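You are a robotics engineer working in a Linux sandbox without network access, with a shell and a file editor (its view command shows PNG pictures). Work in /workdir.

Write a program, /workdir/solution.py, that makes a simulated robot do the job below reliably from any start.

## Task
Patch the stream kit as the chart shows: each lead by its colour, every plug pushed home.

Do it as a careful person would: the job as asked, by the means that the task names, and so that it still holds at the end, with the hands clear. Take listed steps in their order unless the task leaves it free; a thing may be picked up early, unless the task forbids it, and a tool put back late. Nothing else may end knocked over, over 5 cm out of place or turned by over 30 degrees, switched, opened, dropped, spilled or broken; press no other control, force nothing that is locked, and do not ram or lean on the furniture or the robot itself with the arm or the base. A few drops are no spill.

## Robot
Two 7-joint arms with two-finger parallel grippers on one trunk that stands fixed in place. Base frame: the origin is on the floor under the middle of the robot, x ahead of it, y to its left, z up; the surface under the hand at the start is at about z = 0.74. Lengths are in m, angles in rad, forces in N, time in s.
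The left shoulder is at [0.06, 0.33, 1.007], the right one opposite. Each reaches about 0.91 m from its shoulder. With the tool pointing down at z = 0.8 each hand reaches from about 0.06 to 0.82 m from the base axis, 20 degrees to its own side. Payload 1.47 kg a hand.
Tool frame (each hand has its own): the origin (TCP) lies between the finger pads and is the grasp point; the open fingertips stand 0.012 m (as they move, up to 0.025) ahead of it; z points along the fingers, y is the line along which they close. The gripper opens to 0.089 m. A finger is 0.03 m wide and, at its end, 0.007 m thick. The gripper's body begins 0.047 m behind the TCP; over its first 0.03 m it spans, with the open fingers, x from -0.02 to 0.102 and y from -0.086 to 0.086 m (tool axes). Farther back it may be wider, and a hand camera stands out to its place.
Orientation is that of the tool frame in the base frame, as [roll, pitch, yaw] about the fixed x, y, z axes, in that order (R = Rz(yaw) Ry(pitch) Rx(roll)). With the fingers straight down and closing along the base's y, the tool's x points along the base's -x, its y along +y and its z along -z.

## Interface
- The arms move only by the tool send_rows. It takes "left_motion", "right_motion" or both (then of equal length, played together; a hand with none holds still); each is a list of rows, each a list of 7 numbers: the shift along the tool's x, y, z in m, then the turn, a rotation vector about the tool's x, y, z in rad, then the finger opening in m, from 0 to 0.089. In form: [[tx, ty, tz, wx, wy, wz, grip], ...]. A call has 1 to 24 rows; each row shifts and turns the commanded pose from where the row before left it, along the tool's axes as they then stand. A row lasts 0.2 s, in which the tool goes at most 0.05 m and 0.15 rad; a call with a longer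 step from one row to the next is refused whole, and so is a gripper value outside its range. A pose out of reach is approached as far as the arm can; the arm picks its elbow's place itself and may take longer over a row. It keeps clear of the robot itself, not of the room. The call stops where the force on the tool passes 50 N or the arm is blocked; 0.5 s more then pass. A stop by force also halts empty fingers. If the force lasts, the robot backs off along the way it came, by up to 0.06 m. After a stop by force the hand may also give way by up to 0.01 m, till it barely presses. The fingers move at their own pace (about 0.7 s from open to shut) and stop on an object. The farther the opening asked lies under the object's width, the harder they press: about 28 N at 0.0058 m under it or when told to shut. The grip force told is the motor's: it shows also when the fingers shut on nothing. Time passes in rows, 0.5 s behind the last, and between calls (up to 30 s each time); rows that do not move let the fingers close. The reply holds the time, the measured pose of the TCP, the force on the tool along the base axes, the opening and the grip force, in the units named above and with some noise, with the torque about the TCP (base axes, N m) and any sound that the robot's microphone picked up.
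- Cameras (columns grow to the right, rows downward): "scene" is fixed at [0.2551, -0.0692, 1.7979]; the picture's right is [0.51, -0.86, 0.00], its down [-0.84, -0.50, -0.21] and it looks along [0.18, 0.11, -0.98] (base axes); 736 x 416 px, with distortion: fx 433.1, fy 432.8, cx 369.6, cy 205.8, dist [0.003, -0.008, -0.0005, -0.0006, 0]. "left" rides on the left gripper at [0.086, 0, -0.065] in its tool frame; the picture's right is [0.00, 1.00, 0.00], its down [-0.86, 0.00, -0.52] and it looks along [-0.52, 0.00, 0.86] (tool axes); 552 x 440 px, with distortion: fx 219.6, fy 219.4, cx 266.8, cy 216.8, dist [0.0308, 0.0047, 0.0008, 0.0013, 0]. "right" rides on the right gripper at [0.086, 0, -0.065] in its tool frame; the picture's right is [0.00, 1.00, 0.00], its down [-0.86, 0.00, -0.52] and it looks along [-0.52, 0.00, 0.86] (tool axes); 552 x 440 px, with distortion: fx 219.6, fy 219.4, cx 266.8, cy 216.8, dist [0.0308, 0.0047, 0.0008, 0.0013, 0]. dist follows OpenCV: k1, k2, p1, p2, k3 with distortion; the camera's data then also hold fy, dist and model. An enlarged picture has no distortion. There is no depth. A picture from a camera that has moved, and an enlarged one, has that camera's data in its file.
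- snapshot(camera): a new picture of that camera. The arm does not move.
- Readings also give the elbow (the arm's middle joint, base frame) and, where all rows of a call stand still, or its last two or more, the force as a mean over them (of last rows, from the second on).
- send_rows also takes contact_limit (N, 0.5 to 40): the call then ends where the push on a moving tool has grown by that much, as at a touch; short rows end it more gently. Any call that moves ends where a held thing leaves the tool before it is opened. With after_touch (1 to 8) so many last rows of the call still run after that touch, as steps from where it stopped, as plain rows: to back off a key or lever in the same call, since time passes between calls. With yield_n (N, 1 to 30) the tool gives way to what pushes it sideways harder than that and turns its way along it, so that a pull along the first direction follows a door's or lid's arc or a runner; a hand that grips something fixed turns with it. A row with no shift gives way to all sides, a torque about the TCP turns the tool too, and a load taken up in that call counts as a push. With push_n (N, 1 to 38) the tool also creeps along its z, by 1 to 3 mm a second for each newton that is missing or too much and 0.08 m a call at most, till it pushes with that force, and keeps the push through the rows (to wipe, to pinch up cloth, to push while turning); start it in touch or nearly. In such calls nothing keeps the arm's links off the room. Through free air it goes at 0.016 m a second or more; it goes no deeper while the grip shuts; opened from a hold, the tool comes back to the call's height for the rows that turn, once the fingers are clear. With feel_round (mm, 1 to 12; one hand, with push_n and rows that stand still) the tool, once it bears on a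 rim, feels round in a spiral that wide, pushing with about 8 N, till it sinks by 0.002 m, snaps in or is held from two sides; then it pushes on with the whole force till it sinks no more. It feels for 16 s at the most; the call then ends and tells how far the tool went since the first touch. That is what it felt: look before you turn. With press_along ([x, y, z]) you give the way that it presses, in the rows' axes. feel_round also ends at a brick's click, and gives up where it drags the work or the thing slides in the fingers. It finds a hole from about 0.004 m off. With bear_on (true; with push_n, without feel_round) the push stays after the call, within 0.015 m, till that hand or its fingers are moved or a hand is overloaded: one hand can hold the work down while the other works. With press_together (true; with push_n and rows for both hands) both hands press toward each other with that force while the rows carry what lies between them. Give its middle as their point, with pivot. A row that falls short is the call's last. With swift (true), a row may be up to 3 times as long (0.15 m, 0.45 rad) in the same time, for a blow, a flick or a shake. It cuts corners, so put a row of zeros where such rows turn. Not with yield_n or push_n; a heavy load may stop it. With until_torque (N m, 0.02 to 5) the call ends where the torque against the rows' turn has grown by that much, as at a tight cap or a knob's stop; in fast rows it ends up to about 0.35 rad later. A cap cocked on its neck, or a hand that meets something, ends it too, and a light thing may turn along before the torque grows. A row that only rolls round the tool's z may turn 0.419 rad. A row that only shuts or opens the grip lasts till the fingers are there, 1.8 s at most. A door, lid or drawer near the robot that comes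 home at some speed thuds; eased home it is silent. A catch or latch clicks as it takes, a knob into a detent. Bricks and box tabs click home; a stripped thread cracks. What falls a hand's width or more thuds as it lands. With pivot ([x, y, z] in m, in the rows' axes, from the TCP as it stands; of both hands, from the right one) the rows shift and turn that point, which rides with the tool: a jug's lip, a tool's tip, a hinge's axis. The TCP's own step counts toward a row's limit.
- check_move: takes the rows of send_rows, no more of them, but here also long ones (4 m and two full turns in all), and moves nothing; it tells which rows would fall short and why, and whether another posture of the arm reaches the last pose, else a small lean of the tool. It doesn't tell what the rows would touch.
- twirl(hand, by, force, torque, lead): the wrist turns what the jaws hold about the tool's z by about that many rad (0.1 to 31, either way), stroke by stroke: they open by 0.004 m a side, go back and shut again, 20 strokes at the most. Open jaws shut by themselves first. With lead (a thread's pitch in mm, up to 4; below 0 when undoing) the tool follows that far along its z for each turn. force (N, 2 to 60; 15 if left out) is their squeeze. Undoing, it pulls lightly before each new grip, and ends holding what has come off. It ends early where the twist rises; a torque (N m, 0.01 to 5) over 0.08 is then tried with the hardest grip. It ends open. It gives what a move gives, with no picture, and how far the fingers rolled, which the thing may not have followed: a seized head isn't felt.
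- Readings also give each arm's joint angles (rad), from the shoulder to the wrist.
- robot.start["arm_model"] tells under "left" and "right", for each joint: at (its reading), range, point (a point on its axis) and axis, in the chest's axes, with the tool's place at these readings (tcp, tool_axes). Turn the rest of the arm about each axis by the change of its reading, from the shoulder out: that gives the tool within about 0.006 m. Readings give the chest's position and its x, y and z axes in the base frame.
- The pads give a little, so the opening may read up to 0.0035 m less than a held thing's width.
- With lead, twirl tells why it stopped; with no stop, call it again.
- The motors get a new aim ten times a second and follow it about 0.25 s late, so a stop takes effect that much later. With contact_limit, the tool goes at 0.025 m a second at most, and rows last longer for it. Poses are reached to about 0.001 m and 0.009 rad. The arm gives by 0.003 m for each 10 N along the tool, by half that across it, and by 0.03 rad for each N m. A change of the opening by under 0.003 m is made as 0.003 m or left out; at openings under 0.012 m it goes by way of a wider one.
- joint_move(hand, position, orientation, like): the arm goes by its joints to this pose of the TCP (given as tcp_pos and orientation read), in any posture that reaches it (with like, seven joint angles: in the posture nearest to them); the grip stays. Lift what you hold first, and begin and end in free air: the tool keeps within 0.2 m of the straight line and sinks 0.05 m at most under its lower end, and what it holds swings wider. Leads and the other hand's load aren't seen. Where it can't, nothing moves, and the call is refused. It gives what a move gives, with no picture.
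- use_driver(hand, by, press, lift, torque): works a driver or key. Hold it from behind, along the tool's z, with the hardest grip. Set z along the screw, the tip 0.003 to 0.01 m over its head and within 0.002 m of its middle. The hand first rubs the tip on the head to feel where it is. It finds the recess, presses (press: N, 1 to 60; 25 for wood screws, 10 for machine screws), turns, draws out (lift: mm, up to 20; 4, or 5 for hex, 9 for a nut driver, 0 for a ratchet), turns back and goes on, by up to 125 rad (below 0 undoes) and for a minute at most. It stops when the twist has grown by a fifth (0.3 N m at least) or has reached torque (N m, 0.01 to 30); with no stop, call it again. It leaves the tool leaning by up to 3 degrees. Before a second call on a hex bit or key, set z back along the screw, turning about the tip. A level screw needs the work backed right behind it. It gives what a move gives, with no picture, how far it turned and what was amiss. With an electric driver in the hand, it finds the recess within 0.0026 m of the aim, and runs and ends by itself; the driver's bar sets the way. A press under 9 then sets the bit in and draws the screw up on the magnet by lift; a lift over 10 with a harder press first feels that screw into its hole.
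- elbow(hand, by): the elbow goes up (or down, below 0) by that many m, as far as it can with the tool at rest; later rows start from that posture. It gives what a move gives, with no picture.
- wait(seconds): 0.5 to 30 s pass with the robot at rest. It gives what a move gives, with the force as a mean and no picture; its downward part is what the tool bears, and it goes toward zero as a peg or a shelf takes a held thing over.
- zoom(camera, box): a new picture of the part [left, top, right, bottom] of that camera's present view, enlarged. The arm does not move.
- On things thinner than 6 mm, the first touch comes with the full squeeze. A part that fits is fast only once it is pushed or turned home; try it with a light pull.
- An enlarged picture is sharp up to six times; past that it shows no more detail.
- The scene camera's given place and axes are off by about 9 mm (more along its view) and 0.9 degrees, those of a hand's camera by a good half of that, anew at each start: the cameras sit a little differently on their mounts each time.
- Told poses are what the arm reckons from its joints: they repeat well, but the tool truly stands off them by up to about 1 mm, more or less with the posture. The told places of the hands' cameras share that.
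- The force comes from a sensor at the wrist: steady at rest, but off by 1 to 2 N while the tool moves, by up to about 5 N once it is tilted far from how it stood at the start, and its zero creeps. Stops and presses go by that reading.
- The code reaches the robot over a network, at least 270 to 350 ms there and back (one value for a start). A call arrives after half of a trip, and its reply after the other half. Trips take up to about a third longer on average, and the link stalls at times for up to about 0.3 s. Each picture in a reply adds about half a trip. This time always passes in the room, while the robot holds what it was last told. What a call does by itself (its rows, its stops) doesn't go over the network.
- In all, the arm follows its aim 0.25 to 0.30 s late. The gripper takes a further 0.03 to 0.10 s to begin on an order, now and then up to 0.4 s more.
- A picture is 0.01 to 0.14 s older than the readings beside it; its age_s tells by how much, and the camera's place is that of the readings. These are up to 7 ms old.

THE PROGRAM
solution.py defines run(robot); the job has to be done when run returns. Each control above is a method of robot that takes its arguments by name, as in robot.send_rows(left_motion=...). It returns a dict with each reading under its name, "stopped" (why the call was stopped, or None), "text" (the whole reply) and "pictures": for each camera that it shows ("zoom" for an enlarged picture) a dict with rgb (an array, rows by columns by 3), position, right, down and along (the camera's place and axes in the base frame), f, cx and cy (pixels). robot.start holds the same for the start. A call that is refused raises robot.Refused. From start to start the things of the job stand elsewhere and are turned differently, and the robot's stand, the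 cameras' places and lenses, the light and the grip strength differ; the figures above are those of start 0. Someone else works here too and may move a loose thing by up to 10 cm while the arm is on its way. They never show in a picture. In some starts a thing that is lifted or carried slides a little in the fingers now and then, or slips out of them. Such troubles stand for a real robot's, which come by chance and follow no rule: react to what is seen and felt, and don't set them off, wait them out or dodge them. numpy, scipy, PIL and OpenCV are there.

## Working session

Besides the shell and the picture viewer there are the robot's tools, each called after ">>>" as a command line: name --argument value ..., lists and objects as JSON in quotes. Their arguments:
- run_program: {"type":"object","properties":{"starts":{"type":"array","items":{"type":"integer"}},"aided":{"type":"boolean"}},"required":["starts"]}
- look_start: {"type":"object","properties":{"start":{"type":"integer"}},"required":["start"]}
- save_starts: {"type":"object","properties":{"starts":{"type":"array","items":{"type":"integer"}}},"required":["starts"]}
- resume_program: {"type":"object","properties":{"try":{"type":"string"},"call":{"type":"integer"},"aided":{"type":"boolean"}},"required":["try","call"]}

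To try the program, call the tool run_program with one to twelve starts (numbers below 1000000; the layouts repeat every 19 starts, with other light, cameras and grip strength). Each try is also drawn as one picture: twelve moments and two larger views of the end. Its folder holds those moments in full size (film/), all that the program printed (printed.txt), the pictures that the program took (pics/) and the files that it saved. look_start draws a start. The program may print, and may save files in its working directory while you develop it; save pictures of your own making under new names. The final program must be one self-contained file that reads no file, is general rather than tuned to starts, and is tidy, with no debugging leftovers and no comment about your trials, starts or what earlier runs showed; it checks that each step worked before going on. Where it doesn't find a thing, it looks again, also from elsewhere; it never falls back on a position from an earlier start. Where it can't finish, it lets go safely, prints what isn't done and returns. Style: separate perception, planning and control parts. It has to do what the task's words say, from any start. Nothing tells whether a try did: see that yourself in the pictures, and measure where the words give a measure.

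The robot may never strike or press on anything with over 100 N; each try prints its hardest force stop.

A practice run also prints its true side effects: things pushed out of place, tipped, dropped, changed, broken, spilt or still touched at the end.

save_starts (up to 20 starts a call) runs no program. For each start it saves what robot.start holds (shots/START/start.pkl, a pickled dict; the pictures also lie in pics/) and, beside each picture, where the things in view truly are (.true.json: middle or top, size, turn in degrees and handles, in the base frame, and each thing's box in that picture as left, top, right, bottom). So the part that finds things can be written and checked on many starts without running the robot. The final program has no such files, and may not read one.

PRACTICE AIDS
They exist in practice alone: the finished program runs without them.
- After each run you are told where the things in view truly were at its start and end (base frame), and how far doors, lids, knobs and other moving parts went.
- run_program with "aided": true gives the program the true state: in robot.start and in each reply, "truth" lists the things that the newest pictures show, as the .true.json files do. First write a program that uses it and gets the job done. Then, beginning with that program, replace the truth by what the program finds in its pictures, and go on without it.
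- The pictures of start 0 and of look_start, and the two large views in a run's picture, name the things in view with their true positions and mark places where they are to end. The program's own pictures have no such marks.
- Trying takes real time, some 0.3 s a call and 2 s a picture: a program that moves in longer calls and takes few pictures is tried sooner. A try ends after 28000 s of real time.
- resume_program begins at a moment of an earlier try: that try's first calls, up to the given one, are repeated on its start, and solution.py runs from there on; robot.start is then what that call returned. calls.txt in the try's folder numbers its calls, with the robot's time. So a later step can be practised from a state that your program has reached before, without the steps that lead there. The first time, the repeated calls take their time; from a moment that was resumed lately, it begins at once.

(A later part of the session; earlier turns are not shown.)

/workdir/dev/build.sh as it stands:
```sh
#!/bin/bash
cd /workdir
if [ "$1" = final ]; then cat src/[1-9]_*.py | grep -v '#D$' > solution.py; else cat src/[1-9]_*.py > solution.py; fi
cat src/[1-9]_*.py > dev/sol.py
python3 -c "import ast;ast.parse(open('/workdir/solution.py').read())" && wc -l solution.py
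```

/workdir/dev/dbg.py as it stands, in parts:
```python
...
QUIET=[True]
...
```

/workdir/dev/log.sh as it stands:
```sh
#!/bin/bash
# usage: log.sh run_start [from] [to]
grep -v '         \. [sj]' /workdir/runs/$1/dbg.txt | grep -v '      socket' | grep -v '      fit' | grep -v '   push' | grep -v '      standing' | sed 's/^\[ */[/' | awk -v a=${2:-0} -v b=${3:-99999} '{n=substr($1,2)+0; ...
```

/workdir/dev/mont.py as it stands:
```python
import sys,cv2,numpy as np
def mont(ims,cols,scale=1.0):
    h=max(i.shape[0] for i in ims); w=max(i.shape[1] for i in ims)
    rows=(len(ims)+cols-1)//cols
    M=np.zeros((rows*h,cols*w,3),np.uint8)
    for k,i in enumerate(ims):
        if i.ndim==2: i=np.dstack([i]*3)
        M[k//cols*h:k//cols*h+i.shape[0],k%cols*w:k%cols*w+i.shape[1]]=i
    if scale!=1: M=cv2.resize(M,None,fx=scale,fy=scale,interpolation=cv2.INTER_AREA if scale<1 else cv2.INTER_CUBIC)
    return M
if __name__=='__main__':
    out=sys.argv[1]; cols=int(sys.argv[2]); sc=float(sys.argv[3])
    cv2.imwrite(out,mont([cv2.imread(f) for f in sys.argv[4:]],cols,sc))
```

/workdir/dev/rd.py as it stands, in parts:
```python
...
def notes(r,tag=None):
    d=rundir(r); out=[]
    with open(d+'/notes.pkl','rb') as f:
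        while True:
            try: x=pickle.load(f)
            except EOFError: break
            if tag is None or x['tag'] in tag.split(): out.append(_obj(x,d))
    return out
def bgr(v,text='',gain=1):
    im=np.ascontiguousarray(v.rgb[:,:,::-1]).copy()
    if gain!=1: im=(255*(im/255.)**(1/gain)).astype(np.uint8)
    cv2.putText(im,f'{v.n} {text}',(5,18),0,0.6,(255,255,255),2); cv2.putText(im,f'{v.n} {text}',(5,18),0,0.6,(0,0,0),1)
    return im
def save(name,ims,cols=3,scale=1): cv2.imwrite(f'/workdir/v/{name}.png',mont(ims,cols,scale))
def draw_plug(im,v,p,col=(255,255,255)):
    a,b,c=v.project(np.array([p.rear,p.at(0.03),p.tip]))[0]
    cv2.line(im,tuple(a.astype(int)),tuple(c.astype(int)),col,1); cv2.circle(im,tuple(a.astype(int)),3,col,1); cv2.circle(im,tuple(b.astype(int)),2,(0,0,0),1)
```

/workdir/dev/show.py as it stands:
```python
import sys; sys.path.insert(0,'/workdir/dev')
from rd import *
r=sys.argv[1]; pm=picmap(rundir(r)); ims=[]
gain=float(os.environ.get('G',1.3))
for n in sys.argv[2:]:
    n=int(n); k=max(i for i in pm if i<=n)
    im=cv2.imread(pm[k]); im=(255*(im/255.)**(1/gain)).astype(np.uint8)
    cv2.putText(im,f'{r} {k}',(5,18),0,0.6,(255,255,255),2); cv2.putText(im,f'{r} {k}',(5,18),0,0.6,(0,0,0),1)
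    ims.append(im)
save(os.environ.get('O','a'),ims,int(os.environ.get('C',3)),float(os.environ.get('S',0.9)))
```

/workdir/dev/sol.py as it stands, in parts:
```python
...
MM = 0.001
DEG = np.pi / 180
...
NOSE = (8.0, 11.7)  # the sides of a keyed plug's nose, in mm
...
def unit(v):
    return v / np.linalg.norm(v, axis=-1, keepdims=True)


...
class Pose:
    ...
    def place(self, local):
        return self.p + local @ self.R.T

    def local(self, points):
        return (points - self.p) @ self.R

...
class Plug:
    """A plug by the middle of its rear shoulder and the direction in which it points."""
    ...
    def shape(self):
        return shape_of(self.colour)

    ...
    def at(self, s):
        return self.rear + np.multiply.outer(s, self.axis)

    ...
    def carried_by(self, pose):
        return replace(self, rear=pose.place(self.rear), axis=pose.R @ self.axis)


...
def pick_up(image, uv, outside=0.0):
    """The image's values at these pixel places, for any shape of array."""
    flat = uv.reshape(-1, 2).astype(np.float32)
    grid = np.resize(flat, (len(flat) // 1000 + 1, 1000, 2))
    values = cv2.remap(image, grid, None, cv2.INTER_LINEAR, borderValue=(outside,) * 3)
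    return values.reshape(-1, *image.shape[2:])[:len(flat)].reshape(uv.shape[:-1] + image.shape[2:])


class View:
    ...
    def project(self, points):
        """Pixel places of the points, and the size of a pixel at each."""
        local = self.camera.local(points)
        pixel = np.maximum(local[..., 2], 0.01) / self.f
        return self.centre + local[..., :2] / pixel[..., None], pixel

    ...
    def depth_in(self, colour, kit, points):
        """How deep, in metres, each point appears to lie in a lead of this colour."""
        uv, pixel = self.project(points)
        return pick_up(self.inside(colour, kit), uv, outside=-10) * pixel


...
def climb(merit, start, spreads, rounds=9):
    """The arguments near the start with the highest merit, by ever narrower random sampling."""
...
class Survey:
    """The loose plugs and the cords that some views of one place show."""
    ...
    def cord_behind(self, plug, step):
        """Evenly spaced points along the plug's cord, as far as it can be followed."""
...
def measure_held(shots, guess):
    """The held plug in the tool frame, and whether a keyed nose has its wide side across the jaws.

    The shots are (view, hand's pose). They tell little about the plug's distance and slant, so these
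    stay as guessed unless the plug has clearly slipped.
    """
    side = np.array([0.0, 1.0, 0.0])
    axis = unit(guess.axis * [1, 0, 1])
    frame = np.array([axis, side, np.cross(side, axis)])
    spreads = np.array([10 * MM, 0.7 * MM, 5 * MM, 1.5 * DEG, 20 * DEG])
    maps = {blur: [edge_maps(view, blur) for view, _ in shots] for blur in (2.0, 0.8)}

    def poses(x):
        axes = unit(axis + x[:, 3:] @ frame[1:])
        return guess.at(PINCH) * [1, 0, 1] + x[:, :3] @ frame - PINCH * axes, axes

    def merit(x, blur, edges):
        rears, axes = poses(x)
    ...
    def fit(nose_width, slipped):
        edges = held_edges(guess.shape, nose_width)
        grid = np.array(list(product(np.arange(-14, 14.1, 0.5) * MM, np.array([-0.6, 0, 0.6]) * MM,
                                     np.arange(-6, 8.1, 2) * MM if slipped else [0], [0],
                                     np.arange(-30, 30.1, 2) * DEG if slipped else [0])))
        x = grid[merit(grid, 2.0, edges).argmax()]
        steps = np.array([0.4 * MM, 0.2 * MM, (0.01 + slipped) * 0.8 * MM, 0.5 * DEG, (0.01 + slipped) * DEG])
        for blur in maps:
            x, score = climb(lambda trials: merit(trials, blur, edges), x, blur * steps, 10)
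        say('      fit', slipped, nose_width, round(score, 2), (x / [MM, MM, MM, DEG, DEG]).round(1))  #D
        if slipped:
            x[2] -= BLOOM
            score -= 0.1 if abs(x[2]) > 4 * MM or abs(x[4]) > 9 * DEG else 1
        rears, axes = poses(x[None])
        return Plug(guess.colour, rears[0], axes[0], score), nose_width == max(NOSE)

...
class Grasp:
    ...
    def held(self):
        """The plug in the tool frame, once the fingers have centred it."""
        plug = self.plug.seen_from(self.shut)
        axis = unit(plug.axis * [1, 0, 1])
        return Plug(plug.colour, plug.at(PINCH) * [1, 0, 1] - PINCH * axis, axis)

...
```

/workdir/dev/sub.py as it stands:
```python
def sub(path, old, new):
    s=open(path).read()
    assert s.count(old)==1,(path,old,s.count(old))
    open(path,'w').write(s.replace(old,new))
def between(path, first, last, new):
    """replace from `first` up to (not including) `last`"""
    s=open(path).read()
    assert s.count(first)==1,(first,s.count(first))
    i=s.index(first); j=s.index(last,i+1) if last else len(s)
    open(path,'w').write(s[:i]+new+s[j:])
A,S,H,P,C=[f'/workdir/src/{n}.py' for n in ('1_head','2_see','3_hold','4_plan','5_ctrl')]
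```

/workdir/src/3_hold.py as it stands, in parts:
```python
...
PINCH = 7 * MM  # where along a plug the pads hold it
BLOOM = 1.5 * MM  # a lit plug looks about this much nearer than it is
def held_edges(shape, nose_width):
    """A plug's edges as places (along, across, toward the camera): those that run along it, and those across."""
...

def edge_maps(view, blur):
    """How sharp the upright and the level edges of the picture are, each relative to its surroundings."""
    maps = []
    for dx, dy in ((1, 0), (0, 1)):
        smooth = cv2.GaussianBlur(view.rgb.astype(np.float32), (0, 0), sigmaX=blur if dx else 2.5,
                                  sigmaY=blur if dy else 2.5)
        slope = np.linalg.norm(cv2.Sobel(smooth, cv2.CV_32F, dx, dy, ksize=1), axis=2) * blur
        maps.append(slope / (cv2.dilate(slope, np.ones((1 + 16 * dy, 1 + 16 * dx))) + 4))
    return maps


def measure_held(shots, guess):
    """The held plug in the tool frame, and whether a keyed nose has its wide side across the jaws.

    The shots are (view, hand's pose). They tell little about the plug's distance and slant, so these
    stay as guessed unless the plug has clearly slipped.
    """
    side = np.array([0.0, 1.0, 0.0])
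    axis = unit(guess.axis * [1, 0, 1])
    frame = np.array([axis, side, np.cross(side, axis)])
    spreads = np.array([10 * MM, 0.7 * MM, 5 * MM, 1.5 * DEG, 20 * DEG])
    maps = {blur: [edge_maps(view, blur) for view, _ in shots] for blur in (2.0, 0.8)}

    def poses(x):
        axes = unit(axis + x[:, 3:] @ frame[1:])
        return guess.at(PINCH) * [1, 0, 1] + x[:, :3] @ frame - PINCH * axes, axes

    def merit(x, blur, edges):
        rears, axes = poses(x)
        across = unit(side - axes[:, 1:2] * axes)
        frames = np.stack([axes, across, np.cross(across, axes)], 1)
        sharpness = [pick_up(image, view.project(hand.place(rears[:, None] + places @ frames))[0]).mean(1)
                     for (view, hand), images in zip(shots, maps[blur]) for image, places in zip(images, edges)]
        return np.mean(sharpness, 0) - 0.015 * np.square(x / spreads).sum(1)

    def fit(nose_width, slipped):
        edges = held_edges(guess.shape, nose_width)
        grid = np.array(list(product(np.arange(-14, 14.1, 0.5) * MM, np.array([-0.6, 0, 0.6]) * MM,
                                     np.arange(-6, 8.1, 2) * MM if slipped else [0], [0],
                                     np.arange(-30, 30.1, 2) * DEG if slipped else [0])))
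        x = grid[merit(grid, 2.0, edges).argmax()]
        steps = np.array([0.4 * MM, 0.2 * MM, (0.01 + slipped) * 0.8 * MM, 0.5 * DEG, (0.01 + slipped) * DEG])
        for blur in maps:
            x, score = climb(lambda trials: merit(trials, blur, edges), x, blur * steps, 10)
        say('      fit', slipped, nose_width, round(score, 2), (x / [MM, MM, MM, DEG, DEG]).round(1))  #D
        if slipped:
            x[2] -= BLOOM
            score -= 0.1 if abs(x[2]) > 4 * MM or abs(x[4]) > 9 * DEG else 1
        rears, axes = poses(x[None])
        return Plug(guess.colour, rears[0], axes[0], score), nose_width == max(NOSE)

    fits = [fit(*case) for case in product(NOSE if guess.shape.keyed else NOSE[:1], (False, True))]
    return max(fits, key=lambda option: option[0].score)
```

View /workdir/v/a.png

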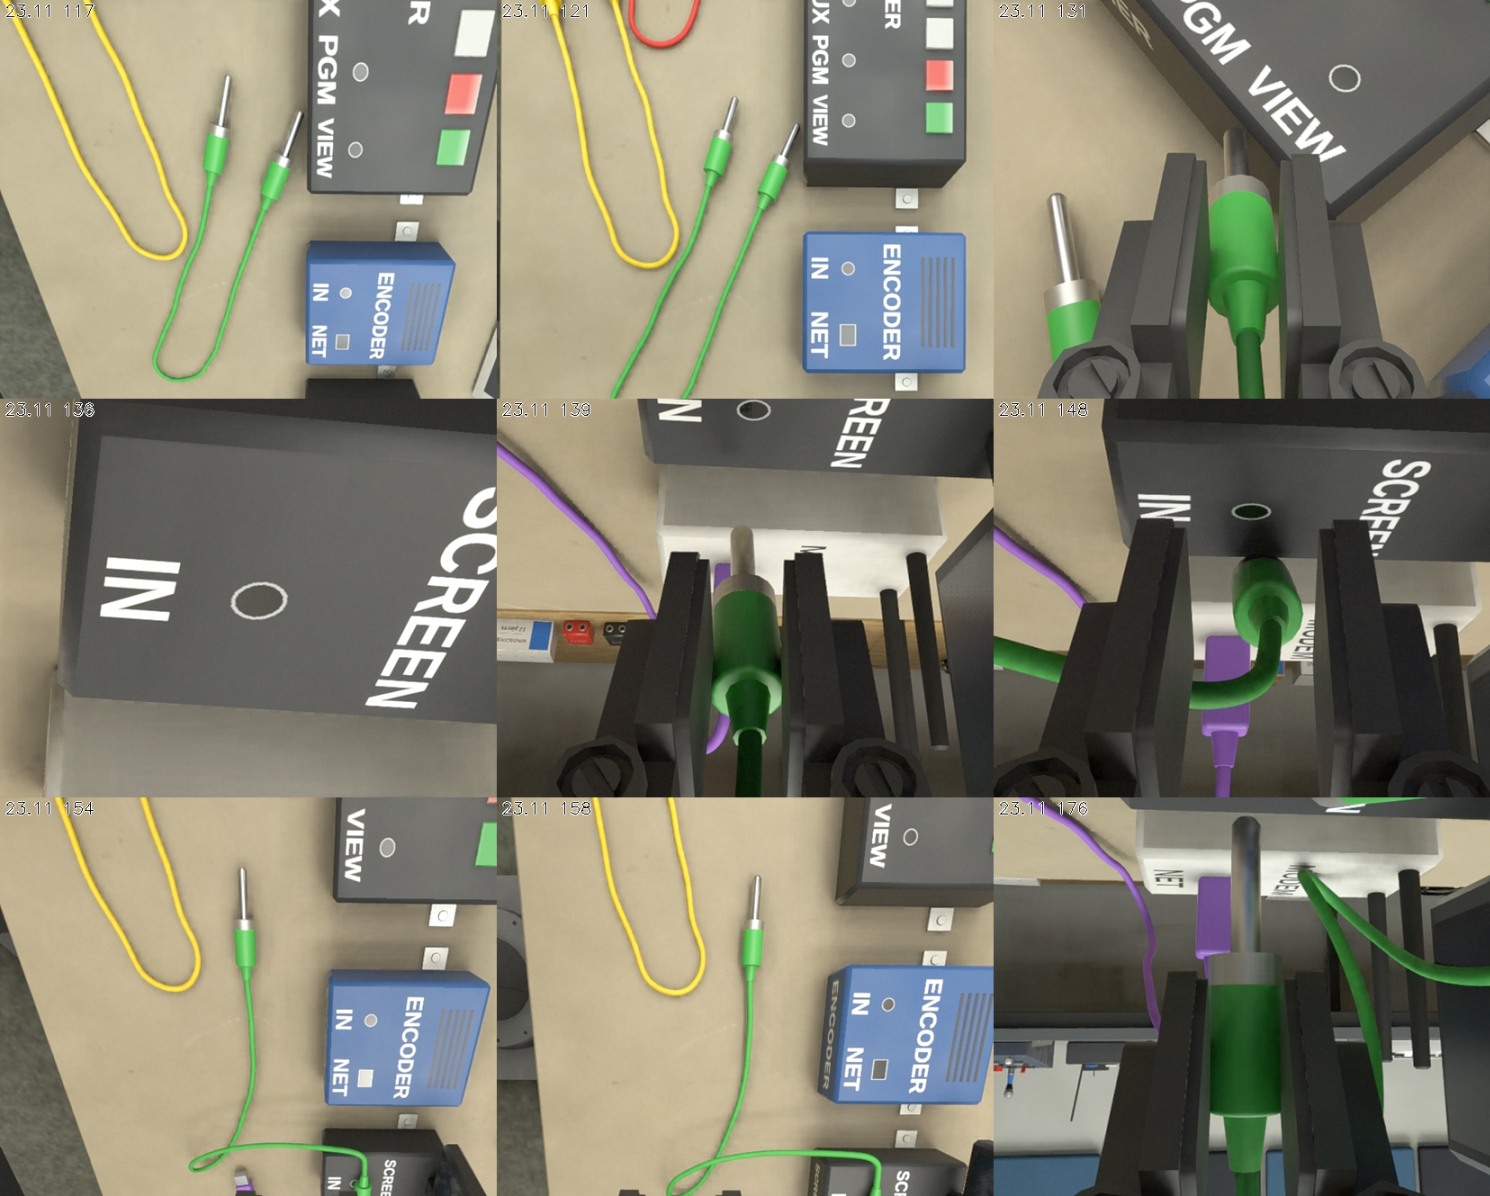

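```bash
cd /workdir && grep -h "   held " runs/023_start*/dbg.txt | awk '{for(i=1;i<=NF;i++) if($i=="held") print $(i+1)}' | sort -n | uniq -c | tr '\n' ';'; echo; grep "   held 0\.[0-4]" runs/023_start*/dbg.txt | cut -c1-160; grep -c "JUDGE" runs/023_start*/dbg.txt; grep -h "push" runs/023_start*/dbg.txt | grep True | awk '{for(i=1;i<=NF;i++) if($i=="push") print $(i+1), $(i+2)}' | sort | uniq -c; grep -h entered runs/023_start*/dbg.txt | wc -l;  grep "SETBACK\|HOOKED\|lay stopped" runs/023_start*/dbg.txt | grep -v "cannot bring" | cut -c1-150
```

```text
      1 0.31;      1 0.33;      2 0.35;      2 0.37;      1 0.38;      1 0.4;      1 0.43;      1 0.44;      2 0.45;      1 0.46;      2 0.47;      1 0.48;      4 0.49;      3 0.5;      4 0.51;      8 0.52;      5 0.53;      6 0.54;     11 0.55;      6 0.56;      6 0.57;     11 0.58;      6 0.59;      4 0.6;      8 0.61;      8 0.62;      9 0.63;      7 0.64;      7 0.65;     11 0.66;      6 0.67;      7 0.68;      7 0.69;      9 0.7;      5 0.71;     11 0.72;      9 0.73;      3 0.74;      1 0.75;      1 0.76;      1 0.77;
runs/023_start1/dbg.txt:[308  627.3]    held 0.38 False dtip [ 2.4 -0.3  4.5] dang -0.1
runs/023_start1/dbg.txt:[347  728.0]    held 0.47 False dtip [ 1.2 -1.2  2.2] dang -0.0
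runs/023_start1/dbg.txt:[354  744.6]    held 0.37 False dtip [0.1 0.1 0.1] dang 0.0
runs/023_start1/dbg.txt:[396  810.8]    held 0.37 False dtip [ 7.1 -0.  -1.9] dang -2.5
runs/023_start10/dbg.txt:[109  209.7]    held 0.46 False dtip [ 1.4 -1.6  1.6] dang -0.0
runs/023_start10/dbg.txt:[117  236.8]    held 0.4 False dtip [ 1.5 -1.5  1.7] dang 0.0
runs/023_start11/dbg.txt:[131  259.6]    held 0.33 False dtip [ 0.5 -1.2  0.6] dang 0.2
runs/023_start11/dbg.txt:[139  284.7]    held 0.31 False dtip [ 2.6 -1.3  4.6] dang -0.1
runs/023_start11/dbg.txt:[218  428.3]    held 0.48 False dtip [-12.8  -0.1   8.6] dang -17.6
runs/023_start11/dbg.txt:[541 1077.0]    held 0.35 False dtip [5.7 0.  8.4] dang 0.4
runs/023_start2/dbg.txt:[ 74  129.8]    held 0.47 False dtip [-0.1  0.6 -0.4] dang 0.0
runs/023_start2/dbg.txt:[413  909.7]    held 0.45 False dtip [ 1.5 -0.1  1.7] dang 0.1
runs/023_start2/dbg.txt:[556 1244.3]    held 0.49 False dtip [ 0.1  1.4 -0.5] dang 0.2
runs/023_start3/dbg.txt:[145  298.6]    held 0.49 False dtip [-0.1  0.   0.3] dang -0.2
runs/023_start5/dbg.txt:[434  948.3]    held 0.35 False dtip [ 0.8 -1.2  0.9] dang -0.0
runs/023_start5/dbg.txt:[441  968.4]    held 0.43 False dtip [ 1.6 -1.2  1.9] dang -0.1
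runs/023_start7/dbg.txt:[429  941.5]    held 0.49 False dtip [-0.3  1.2 -0.8] dang 0.0
runs/023_start8/dbg.txt:[117  210.9]    held 0.49 False dtip [ 1.8 -0.1  1.8] dang -0.0
runs/023_start9/dbg.txt:[593 1326.4]    held 0.44 False dtip [-0.8  2.5 -0.8] dang -0.0
runs/023_start9/dbg.txt:[600 1346.5]    held 0.45 False dtip [-0.2  1.9 -0.1] dang -0.1
runs/023_start1/dbg.txt:20
runs/023_start10/dbg.txt:27
runs/023_start11/dbg.txt:29
runs/023_start2/dbg.txt:27
runs/023_start3/dbg.txt:31
runs/023_start5/dbg.txt:22
runs/023_start6/dbg.txt:27
runs/023_start7/dbg.txt:27
runs/023_start8/dbg.txt:20
runs/023_start9/dbg.txt:20
     21 13 0
     29 18 0
     37 23 0
      1 23 1
      7 28 0
96
runs/023_start11/dbg.txt:[255  487.8] SETBACK the plug did not find the socket's mouth
runs/023_start11/dbg.txt:[403  802.3] SETBACK no plug could be taken
runs/023_start11/dbg.txt:[425  837.1] SETBACK no plug could be taken
runs/023_start11/dbg.txt:[447  873.5] SETBACK no plug could be taken
runs/023_start11/dbg.txt:[692 1363.9] SETBACK no plug could be taken
runs/023_start11/dbg.txt:[714 1396.9] SETBACK no plug could be taken
runs/023_start11/dbg.txt:[736 1430.8] SETBACK no plug could be taken
runs/023_start3/dbg.txt:[257  533.8] SETBACK no plug could be taken
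runs/023_start3/dbg.txt:[273  560.2] SETBACK no plug could be taken
runs/023_start3/dbg.txt:[289  585.8] SETBACK no plug could be taken
runs/023_start9/dbg.txt:[135  278.2] SETBACK the fingers did not close on the plug
```

```bash
cd /workdir && python3 - <<'E'
import sys; sys.path.insert(0,'dev')
from rd import *
ims=[]
for r,ns in (('23.1',(308,347,354,396)),('23.10',(109,117)),('23.11',(541,218)),('23.5',(434,441)),('23.9',(593,600))):
    H={x['n']:x for x in notes(r,'held')}
    for n in ns:
        x=H[n]; im=bgr(x['view'],r,1.3)
        draw_plug(im,x['view'],x['held'].carried_by(x['hand']))
        ims.append(im)
save('a',ims,4,0.7)
E
cat dev/heldcheck.py
```

```text
import sys; sys.path.insert(0,'/workdir/dev')
from rd import *
np.set_printoptions(precision=1,suppress=True,linewidth=200,floatmode='fixed',sign=' ')
for r in sys.argv[1:]:
  for x in notes(r,'held'):
    held=x['held']; hand=x['hand']
    ts=[t for t in x['truth'] or [] if t['name']==held.colour+' plug']
    if not ts: continue
    c=0.0165 if held.colour=='purple' else 0.025
    w=held.carried_by(hand)
    t=min(ts,key=lambda t:np.linalg.norm(np.array(t['centre'])-w.at(c)))
    fit,wide=measure_held([(x['view'],hand)],held); f=fit.carried_by(hand)
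    tl=lambda p: np.degrees(np.arccos(abs(p.axis[2])))
    print(r,x['view'].n,held.colour,'true tilt',t['tilt'],'guess %.0f fit %.0f'%(tl(w),tl(f)),'true-guess',(np.array(t['centre'])-w.at(c))/MM,'true-fit',(np.array(t['centre'])-f.at(c))/MM,'sc %.2f'%fit.score,flush=True)
```

View /workdir/v/a.png

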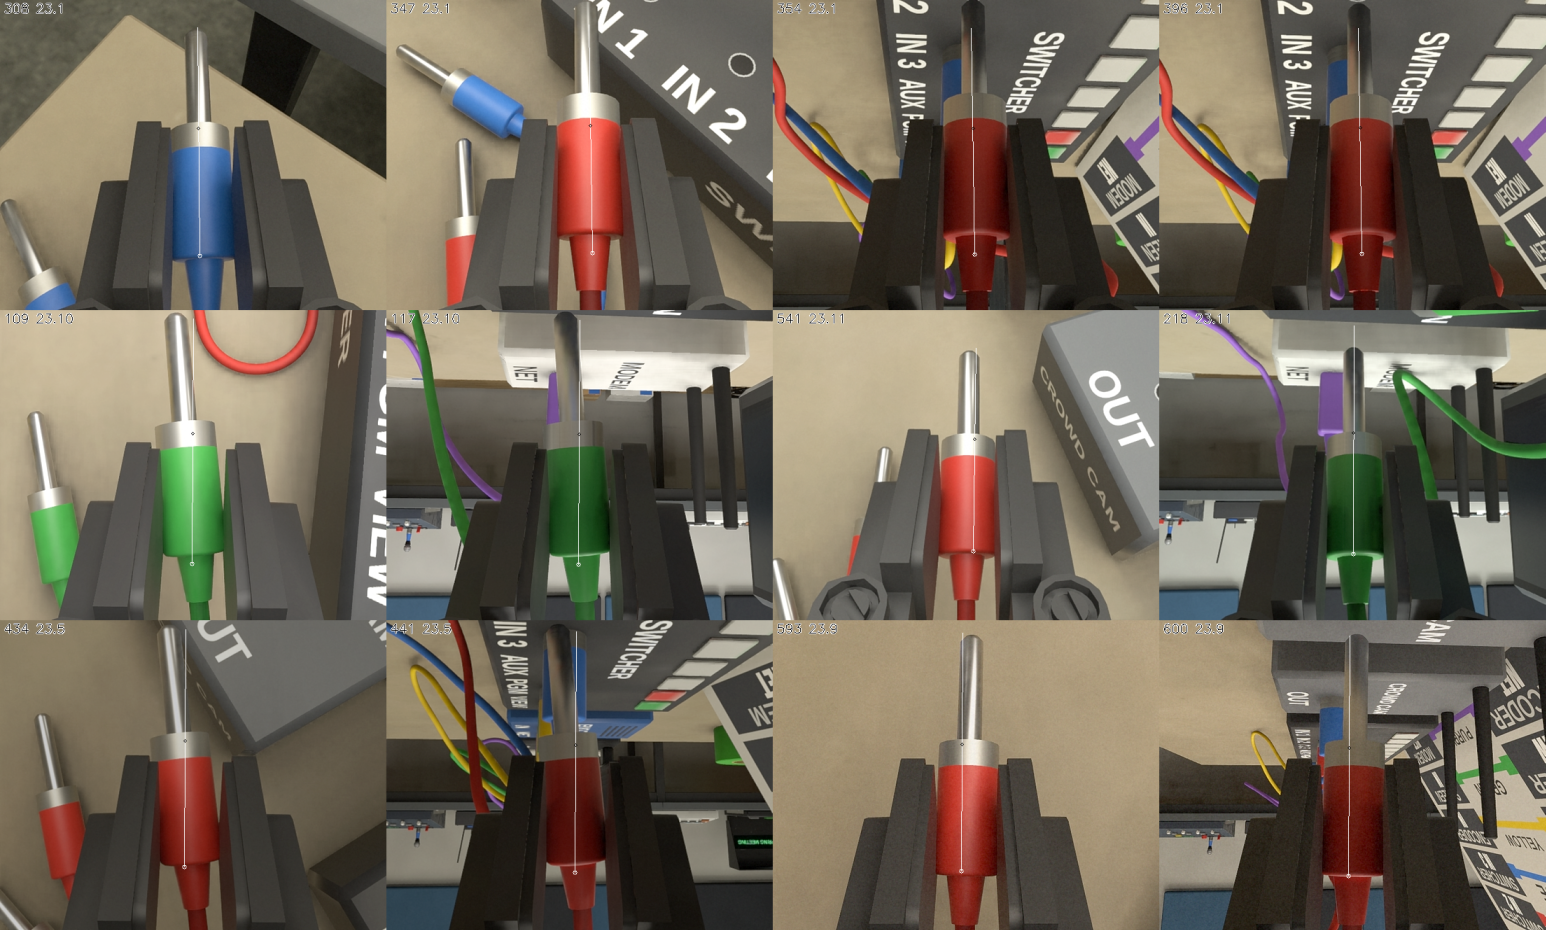

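```bash
cd /workdir && cp -r src src_v3 && python3 - <<'E'
import sys; sys.path.insert(0,'dev')
from sub import *
sub(H,"np.arange(-30, 30.1, 2) * DEG if slipped else [0])))","np.arange(-70, 30.1, 2.5) * DEG if slipped else [0])))")
sub(H,"""        axes = unit(axis + x[:, 3:] @ frame[1:])
""","""        axes = unit(np.c_[np.cos(x[:, 4]), x[:, 3], np.sin(x[:, 4])] @ frame)
""")
sub(H,"1.5 * DEG, 20 * DEG])","1.5 * DEG, 30 * DEG])")
E
dev/build.sh; cat > /tmp/h1.py <<'E'
import sys; sys.path.insert(0,'/workdir/dev')
from rd import *
import dbg; dbg.QUIET[0]=False
np.set_printoptions(precision=1,suppress=True,linewidth=200)
for r,ns in (('23.11',(131,139,218,541)),('23.1',(308,347,354,396)),('23.10',(109,117)),('23.5',(434,441)),('23.9',(593,600))):
    H={x['n']:x for x in notes(r,'held')}
    for n in ns:
        x=H[n]; held,hand=x['held'],x['hand']; w=held.carried_by(hand)
        ts=[t for t in x['truth'] or [] if t['name']==held.colour+' plug']
        t=min(ts,key=lambda t:np.linalg.norm(np.array(t['centre'])-w.at(0.025)))
        print(r,n,'true tilt',t['tilt'],'guess',round(np.degrees(np.arccos(abs(w.axis[2])))),(np.array(t['centre'])-w.at(0.025))/MM)
        measure_held([(x['view'],hand)],held)
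E
python3 /tmp/h1.py
```

```text
1783 solution.py
23.11 131 true tilt 57 guess 90 [ -3.   -1.1 -11.8]
      fit False 8.0 0.33 [ 0.8 -0.6  0.  -0.6  0.1]
      fit True 8.0 0.38 [  2.3   0.2  -0.4   1.3 -23.9]
23.11 139 true tilt 32 guess 0 [ -0.2 -11.7   2.6]
      fit False 8.0 0.31 [ 5.3 -0.2  0.  -1.1 -0.1]
      fit True 8.0 0.47 [  0.   -0.4   1.3  -0.1 -34.4]
23.11 218 true tilt 16 guess 0 [-0.  -3.4  1. ]
      fit False 8.0 0.43 [ 0.4  0.   0.1 -0.   0.4]
      fit True 8.0 0.7 [ -0.7   0.3   0.9  -0.6 -17. ]
23.11 541 true tilt 90 guess 90 [-0.9 -1.7 -0.6]
      fit False 8.0 0.35 [10.1 -0.1  0.3  0.1  0.4]
      fit True 8.0 0.43 [  7.9  -0.2   0.2  -0.5 -61.6]
23.1 308 true tilt 90 guess 90 [ 1.2 -2.   0.4]
      fit False 8.0 0.38 [ 5.1 -0.  -0.1 -0.2 -0.1]
      fit True 8.0 0.64 [-1.3  0.7  1.2 -1.3 -2.7]
23.1 347 true tilt 89 guess 90 [1.5 1.2 9. ]
      fit False 8.0 0.47 [ 2.5 -0.4  0.  -0.9 -0. ]
      fit True 8.0 0.51 [  0.5  -0.8   3.1  -0.5 -18.5]
23.1 354 true tilt 1 guess 0 [-0.4  9.6 -2.4]
      fit False 8.0 0.39 [ 0.3  0.2  0.1 -0.1  0. ]
      fit True 8.0 0.44 [  1.3   0.2   0.6  -0.3 -13.5]
23.1 396 true tilt 2 guess 0 [-1.2  9.3 -1.1]
      fit False 8.0 0.4 [ 0.1  0.1  0.  -0.4 -0.2]
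      fit True 8.0 0.5 [-0.7  0.1  3.  -0.4 14.4]
23.10 109 true tilt 90 guess 90 [-2.1  1.6 -0.5]
      fit False 8.0 0.46 [ 2.2  0.6 -0.2 -2.4  0. ]
      fit True 8.0 0.5 [ 2.2  0.6 -1.4 -2.5 -3.6]
23.10 117 true tilt 5 guess 0 [-1.9 -0.9 -1.5]
      fit False 8.0 0.42 [ 2.4  0.5 -0.2 -2.1 -0.1]
      fit True 8.0 0.48 [ 2.4  0.8 -1.3 -0.6 -2.6]
23.5 434 true tilt 90 guess 90 [-0.5  2.1 -0.3]
      fit False 8.0 0.35 [ 1.2 -0.2  0.  -1.1 -0. ]
      fit True 8.0 0.36 [  5.5  -0.4  -1.4  -0.  -62.2]
23.5 441 true tilt 5 guess 0 [-1.1 -0.1 -2.2]
      fit False 8.0 0.44 [ 2.4  0.5 -0.2 -1.8  0.1]
      fit True 8.0 0.49 [ 2.2  0.4 -2.  -2.  -4.3]
23.9 593 true tilt 86 guess 90 [0.8 0.4 1.8]
      fit False 8.0 0.44 [-1.1  0.9  0.   1.7 -0. ]
      fit True 8.0 0.72 [-0.4  1.1  3.2  1.4 -5.1]
23.9 600 true tilt 4 guess 0 [-0.   1.7 -0.2]
      fit False 8.0 0.49 [-0.1  0.9 -0.   1.  -0. ]
      fit True 8.0 0.7 [ 0.5  1.   2.5  0.9 -4.6]
```

```bash
cd /workdir && cat > dev/heldstat.py <<'E'
import sys; sys.path.insert(0,'/workdir/dev')
from rd import *
from multiprocessing import Pool
np.set_printoptions(precision=1,suppress=True,linewidth=200,floatmode='fixed',sign=' ')
def one(r):
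  out=[]; prev=None
  for x in notes(r,'held'):
    held=x['held']; hand=x['hand']
    ts=[t for t in x['truth'] or [] if t['name']==held.colour+' plug']
    if not ts: continue
    c=0.0165 if held.colour=='purple' else 0.025
    w=held.carried_by(hand)
    t=min(ts,key=lambda t:np.linalg.norm(np.array(t['centre'])-w.at(c)))
    up=w.axis[2]<-0.9
    shots=[(x['view'],hand)]
    if up:
        if prev is None or x['n']-prev['n']>5: prev=x; continue
        shots=[(prev['view'],prev['hand'])]+shots; prev=None
    fit,wide=measure_held(shots,held); f=fit.carried_by(hand)
    tl=lambda p: np.degrees(np.arccos(abs(p.axis[2])))
    side=hand.R[:,1]; frame=np.array([w.axis,side,np.cross(side,w.axis)])
    out.append((r,x['n'],held.colour,up,t['tilt'],tl(w),tl(f),frame@(np.array(t['centre'])-w.at(c))/MM,frame@(np.array(t['centre'])-f.at(c))/MM,fit.score,wide))
  return out
if __name__=='__main__':
  rows=sum(Pool(2).map(one,sys.argv[1:]),[])
  for up in (False,True):
    R=[x for x in rows if x[3]==up]
    e=np.array([x[8] for x in R]); a=np.array([x[4]-x[6] for x in R])
    print('upright' if up else 'flat',len(R),'median abs',np.median(abs(e),0),'p90',np.percentile(abs(e),90,0),'score p5/p50',np.percentile([x[9] for x in R],[5,50]).round(2).tolist())
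    for x in R:
        if np.linalg.norm(x[8])>3.2 or abs(x[4]-x[6])>8 or np.linalg.norm(x[7])>3.5: print('  ',*x[:3],'tilt true/guess/fit %d %.0f %.0f'%x[4:7],x[7],x[8],'%.2f'%x[9])
  print([(x[0],x[1],int(x[10])) for x in rows if x[2]=='purple' and not x[3]])
E
R="23.1 23.2 23.3 23.5 23.6 23.7 23.8 23.9 23.10 23.11"; cp src/3_hold.py /tmp/3_new.py; cp src_v3/3_hold.py src/3_hold.py; dev/build.sh; time python3 dev/heldstat.py $R
```

```text
1783 solution.py
flat 101 median abs [ 0.6  0.6  0.4] p90 [ 1.2  1.3  1.1] score p5/p50 [0.46, 0.67]
   23.1 308 blue tilt true/guess/fit 90 90 90 [-2.3 -0.2  0.4] [-7.4 -0.1  0.5] 0.38
   23.1 347 red tilt true/guess/fit 89 90 90 [ 1.9  0.3  9.0] [-0.6  0.9  9.0] 0.47
   23.11 131 green tilt true/guess/fit 57 90 90 [ -2.7  -1.6 -11.8] [ -3.5  -0.8 -11.9] 0.33
   23.11 541 red tilt true/guess/fit 90 90 90 [-1.9 -0.2 -0.6] [-12.0  -0.2  -1.1] 0.35
upright 99 median abs [ 0.4  0.5  0.4] p90 [ 1.1  1.0  1.3] score p5/p50 [0.44, 0.56]
   23.1 354 red tilt true/guess/fit 1 0 0 [ 2.4  0.5  9.6] [ 2.3  0.3  9.5] 0.37
   23.1 396 red tilt true/guess/fit 2 0 2 [ 1.1 -0.4  9.4] [-0.8 -0.4  0.8] 0.37
   23.11 139 green tilt true/guess/fit 32 0 1 [ -2.6  -1.1 -11.7] [ -8.0  -0.6 -11.7] 0.31
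   23.11 218 green tilt true/guess/fit 16 0 17 [-1.0 -0.3 -3.4] [ 0.1 -0.5  1.2] 0.48
[('23.1', 66, 0), ('23.1', 148, 1), ('23.2', 66, 0), ('23.2', 174, 1), ('23.3', 72, 0), ('23.3', 175, 1), ('23.5', 66, 0), ('23.5', 189, 1), ('23.6', 66, 0), ('23.6', 241, 1), ('23.7', 66, 0), ('23.7', 184, 1), ('23.8', 66, 0), ('23.8', 156, 1), ('23.9', 66, 0), ('23.9', 230, 0), ('23.10', 66, 0), ('23.10', 148, 1), ('23.11', 89, 0), ('23.11', 317, 1)]
real	0m55.703s
user	1m20.762s
sys	0m12.529s
```

```bash
cd /workdir && cp /tmp/3_new.py src/3_hold.py && python3 - <<'E'
import sys; sys.path.insert(0,'dev')
from sub import *
between(H,"def edge_maps(","def edge_maps(",""   ) if False else None
sub(H,'''def edge_maps(view, blur):''','''def held_stencil(shape):
    """Places just inside and just outside the outline of a held plug's coloured part, with signed weights."""
    front = shape.coloured / MM - shape.keyed * 0.4
    boot = [(s, side * (4.23 + 0.14 * s), 0) for s in (-3, -5, -7, -9) for side in (-1, 1)]
    rim = [(front, t, 6.7 if shape.keyed else np.sqrt(7.4 ** 2 - t ** 2)) for t in (-4, -2, 0, 2, 4)]
    flank = [(s, side * 7.3, 6.7 * shape.keyed) for s in (front - 2, front - 5) for side in (-1, 1)]
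    outline = np.array(boot + rim + flank)
    outward = np.where(np.isin(outline[:, :1], front), [1, 0, 0], np.sign(outline) * [0, 1, 0])
    weights = np.full(len(outline), 0.5 / len(outline))
    return np.concatenate([outline - outward, outline + outward]) * MM, np.r_[weights, -weights]


def edge_maps(view, blur):''')
between(H,"def measure_held(",None,'''def measure_held(shots, guess):
    """The held plug in the tool frame, and whether a keyed nose has its wide side across the jaws.

    The shots are (view, hand's pose). They tell little about the plug's distance and slant, so these
    stay as guessed unless the plug has clearly slipped.
    """
    side = np.array([0.0, 1.0, 0.0])
    axis = unit(guess.axis * [1, 0, 1])
    frame = np.array([axis, side, np.cross(side, axis)])
    spreads = np.array([8 * MM, 1.2 * MM, 6 * MM, 2 * DEG, 25 * DEG])
    maps = {blur: [edge_maps(view, blur) for view, _ in shots] for blur in (2.0, 0.8)}
    stencil, weights = held_stencil(guess.shape)

    def poses(x):
        axes = unit(np.c_[np.cos(x[:, 4]), x[:, 3], np.sin(x[:, 4])] @ frame)
        return guess.at(PINCH) * [1, 0, 1] + x[:, :3] @ frame - PINCH * axes, axes

    def merit(x, blur, edges):
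        rears, axes = poses(x)
        across = unit(side - axes[:, 1:2] * axes)
        frames = np.stack([axes, across, np.cross(across, axes)], 1)
        total = 0
        for (view, hand), images in zip(shots, maps[blur]):
            for image, places in zip(images, edges):
                total += 0.4 * pick_up(image, view.project(hand.place(rears[:, None] + places @ frames))[0]).mean(1)
            depths = view.depth_in(guess.colour, None, hand.place(rears[:, None] + stencil @ frames))
            total += 0.2 * np.tanh(depths / (0.3 * MM)) @ weights
        return total / len(shots) - 0.015 * np.square(x / spreads).sum(1)

    def fit(edges, *ranges):
        grid = np.array(list(product(np.arange(-14, 14.1, 0.5) * MM, *ranges)))
        x = grid[merit(grid, 2.0, edges).argmax()]
        steps = np.array([0.4 * MM, 0.2 * MM, 0.8 * MM, 0.5 * DEG, DEG]) * np.where(np.ptp(grid, axis=0) > 0, 1, 0.01)
        for blur in maps:
            x, score = climb(lambda trials: merit(trials, blur, edges), x, blur * steps, 10)
        say('      fit', round(score, 2), (x / [MM, MM, MM, DEG, DEG]).round(1))  #D
        return x, score

    options = []
    for nose_width in NOSE if guess.shape.keyed else NOSE[:1]:
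        edges = held_edges(guess.shape, nose_width)
        x, score = fit(edges, np.arange(-2, 2.1, 0.5) * MM, [0], np.arange(-4, 4.1, 2) * DEG, [0])
        slip, slip_score = fit(edges, x[1] + np.array([-0.5, 0, 0.5]) * MM, np.arange(-6, 10.1, 2) * MM,
                               [0, x[3]], np.arange(-45, 30.1, 2.5) * DEG)
        slip[2] -= BLOOM
        if slip_score > score + 0.08 and (abs(slip[2]) > 4 * MM or abs(slip[4]) > 9 * DEG):
            x, score = slip, slip_score - 0.08
        rears, axes = poses(x[None])
        options.append((Plug(guess.colour, rears[0], axes[0], score), nose_width == max(NOSE)))
    return max(options, key=lambda option: option[0].score)


''')
E
dev/build.sh; R="23.1 23.2 23.3 23.5 23.6 23.7 23.8 23.9 23.10 23.11"; time python3 dev/heldstat.py $R
```

```text
1803 solution.py
flat 101 median abs [ 0.6  0.6  0.4] p90 [ 1.1  1.4  1.0] score p5/p50 [0.59, 0.73]
   23.1 347 red tilt true/guess/fit 89 90 87 [ 1.9  0.3  9.0] [-0.0  1.2  1.4] 0.64
   23.11 131 green tilt true/guess/fit 57 90 57 [ -2.7  -1.6 -11.8] [ 0.8  1.0 -1.4] 0.46
upright 99 median abs [ 0.4  0.5  0.4] p90 [ 1.0  1.0  1.3] score p5/p50 [0.54, 0.65]
   23.1 354 red tilt true/guess/fit 1 0 3 [ 2.4  0.5  9.6] [ 0.6  0.4  0.1] 0.50
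   23.1 396 red tilt true/guess/fit 2 0 2 [ 1.1 -0.4  9.4] [-0.8 -0.5  0.7] 0.49
   23.11 139 green tilt true/guess/fit 32 0 32 [ -2.6  -1.1 -11.7] [ 0.3  0.8 -1.4] 0.52
   23.11 218 green tilt true/guess/fit 16 0 17 [-1.0 -0.3 -3.4] [ 0.1 -0.5  1.4] 0.58
[('23.1', 66, 0), ('23.1', 148, 1), ('23.2', 66, 0), ('23.2', 174, 1), ('23.3', 72, 0), ('23.3', 175, 1), ('23.5', 66, 0), ('23.5', 189, 1), ('23.6', 66, 0), ('23.6', 241, 1), ('23.7', 66, 0), ('23.7', 184, 1), ('23.8', 66, 0), ('23.8', 156, 1), ('23.9', 66, 0), ('23.9', 230, 0), ('23.10', 66, 0), ('23.10', 148, 1), ('23.11', 89, 0), ('23.11', 317, 1)]
real	2m41.785s
user	4m1.208s
sys	0m41.942s
```

```bash
cd /workdir && grep "socket off" runs/023_start*/dbg.txt | grep -v '\[\]$' | cut -c1-150; W=250 dev/log.sh 023_start3 100 300 | grep -v "relook\|   tip\|socket off\|held\|carry\|entered"; python3 dev/show.py 23.3 113 130 138 243 246 250 264 
```

```text
[107  193.3] SURVEY [ 0.4833 -0.0054  0.7501] [('green', [0.46, 0.019, 0.748], 84, 0, 0.93), ('green', [0.506, 0.015, 0.748], 84, 0, 0.93)]
[107  193.3] PLAN right lay first [0.5063 0.0146 0.7476] width 0.015 slack 0.0 open 0.033 angle -64 cost 0.45 3.25 [ 0.78  0.66  0.02  1.21 -0.29  1.63  2.5 ] [ 0.4085 -0.0454  0.7476]
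[120  239.3] ===== SCREEN IN
[128  253.3] SURVEY [ 0.4312 -0.0647  0.7501] [('green', [0.411, -0.042, 0.748], 98, 0, 0.93), ('green', [0.45, -0.038, 0.748], 77, 0, 0.93), ('purple', [0.371, -0.19, 0.748], 125, 0, 0.93)]
[128  253.3] PLAN right plug first [ 0.4113 -0.0419  0.7476] width 0.015 slack 0.0 open 0.027 angle 30 cost 0.27 0.75 [ 0.37 -0.01 -0.14  2.42  1.26  1.13 -2.32] None
[156  319.6]    JUDGE SCREEN IN 0.92 -0.9
[158  327.1] ===== ENCODER NET
[166  336.9] SURVEY [ 0.3724 -0.2164  0.7501] [('purple', [0.372, -0.191, 0.748], 125, 0, 0.96)]
[166  336.9] PLAN right plug only [ 0.3719 -0.1907  0.7476] width 0.015 slack 0.0 open 0.033 angle 30 cost 0.1 0.43 [ 1.67 -1.14 -1.58  2.25 -0.14  1.33 -1.75] None
[199  409.1]    JUDGE ENCODER NET 0.95 -0.2
[201  416.6] ===== ENCODER IN
[201  416.6]    detour
[211  434.2] SURVEY [0.3711 0.1309 0.7501] [('yellow', [0.351, 0.168, 0.748], 71, 0, 0.91), ('yellow', [0.394, 0.154, 0.748], 72, 0, 0.9)]
[211  434.2] PLAN left plug first [0.3941 0.1535 0.7476] width 0.015 slack 0.0 open 0.033 angle 30 cost 0.22 0.65 [-0.89 -1.19  1.6   2.15  0.18  1.31  1.69] None
[240  506.4]    JUDGE ENCODER IN 0.89 -0.3
[242  513.5] ===== SWITCHER VIEW
[257  533.8] SETBACK no plug could be taken
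[257  533.8] ===== SWITCHER VIEW
[273  560.2] SETBACK no plug could be taken
[273  560.2] ===== SWITCHER VIEW
[289  585.8] SETBACK no plug could be taken
[289  585.8] ===== SWITCHER PGM
[297  599.2] SURVEY [0.4155 0.0681 0.7501] [('yellow', [0.416, 0.091, 0.748], 112, 0, 0.92), ('green', [0.458, -0.059, 0.748], 107, 0, 0.68)]
[297  599.2] PLAN left plug only [0.416  0.0914 0.7476] width 0.015 slack 0.0 open 0.033 angle 30 cost 1.57 1.94 [ 0.96  0.79 -0.23  1.21 -0.28  2.11  2.66] None
```

View /workdir/v/a.png

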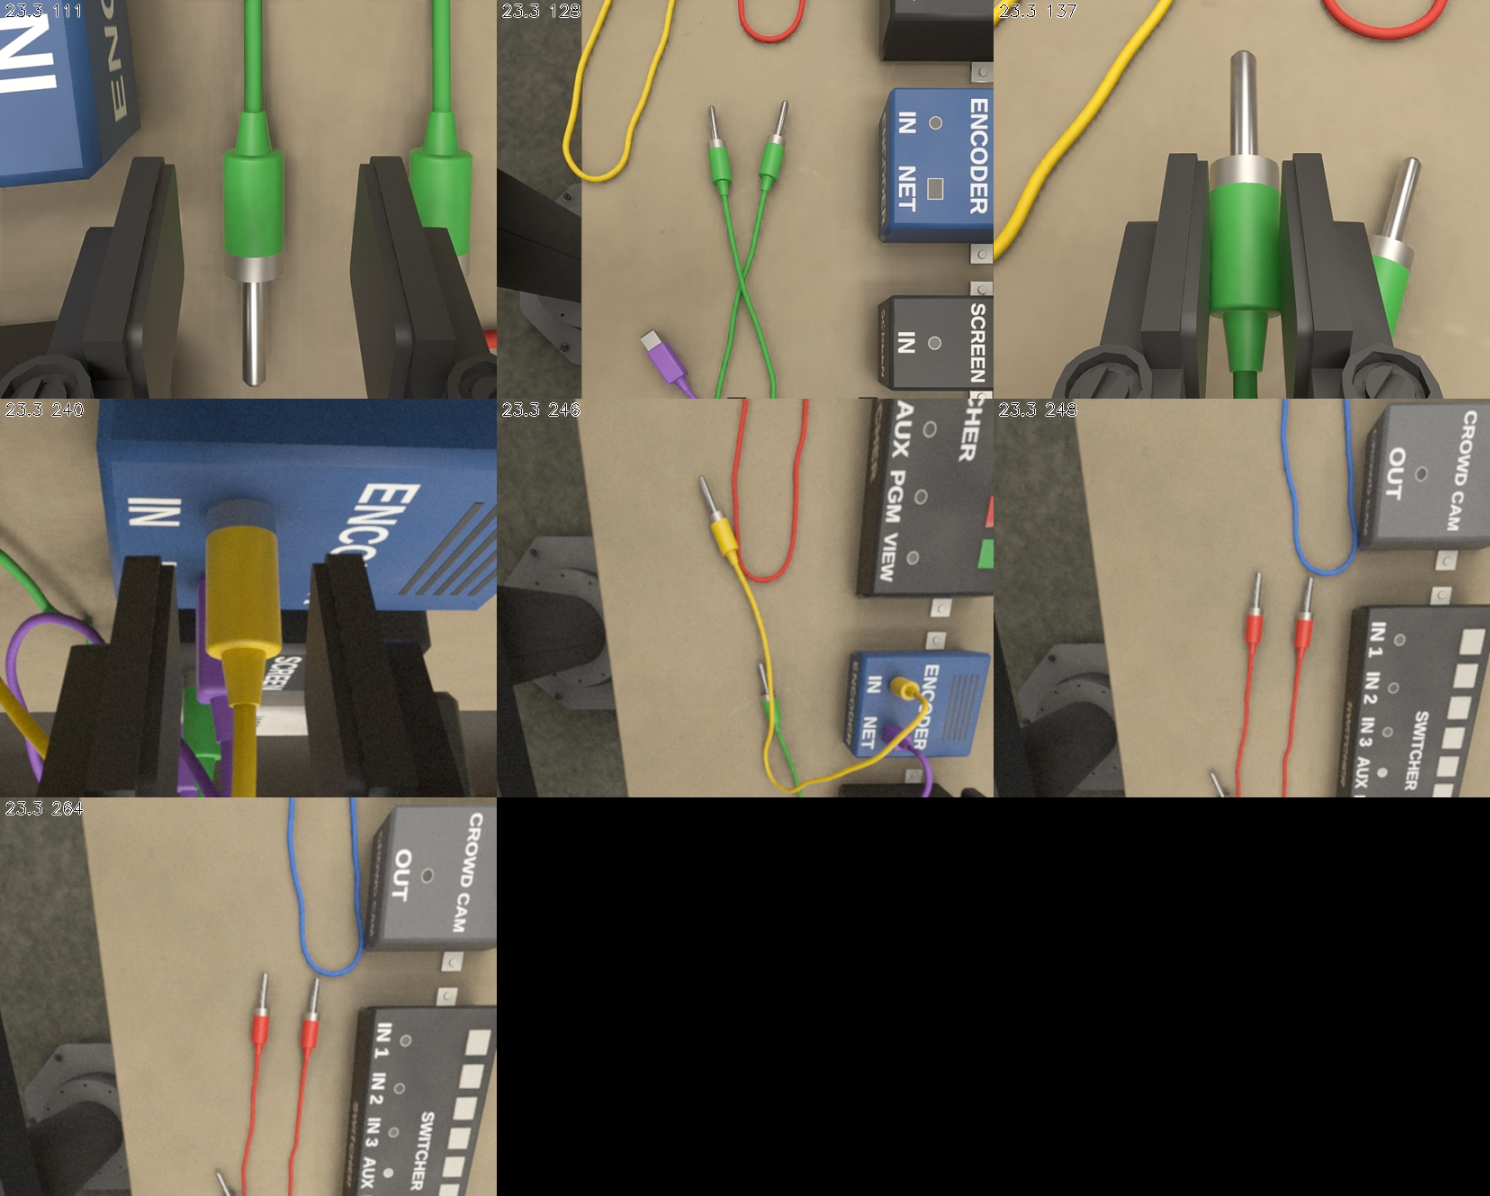

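```bash
cd /workdir && python3 dev/plan.py 23.11 389:VIEW 411:VIEW; python3 - <<'E'
import sys; sys.path.insert(0,'dev')
from rd import *
x=[x for x in notes('23.11','survey') if x['n']==389][0]
ims=[]
sv=Survey(x['survey'].views,x['kit'],x['filled'])
p=[p for p in sv.plugs if p.colour=='green'][0]
print(x['kit'].local(sv.cord_behind(p,0.008)).round(3))
for v in sv.views:
    im=bgr(v)
    for q in v.project(sv.cords['green'])[0]: cv2.circle(im,tuple(q.astype(int)),1,(0,0,255),-1)
    ims.append(im)
save('a',ims,3,0.9)
E
```

```text
389 SWITCHER VIEW [('green', array([ 0.581, -0.198,  0.796]), -102, -10, np.float64(0.82))]
  times 0.3 0.7 0
411 SWITCHER VIEW [('green', array([ 0.581, -0.198,  0.796]), -102, -11, np.float64(0.81))]
  times 0.3 0.6 0
[[ 0.023 -0.098  0.014]
 [ 0.026 -0.091  0.016]
 [ 0.029 -0.084  0.018]
 [ 0.033 -0.079  0.023]]
```

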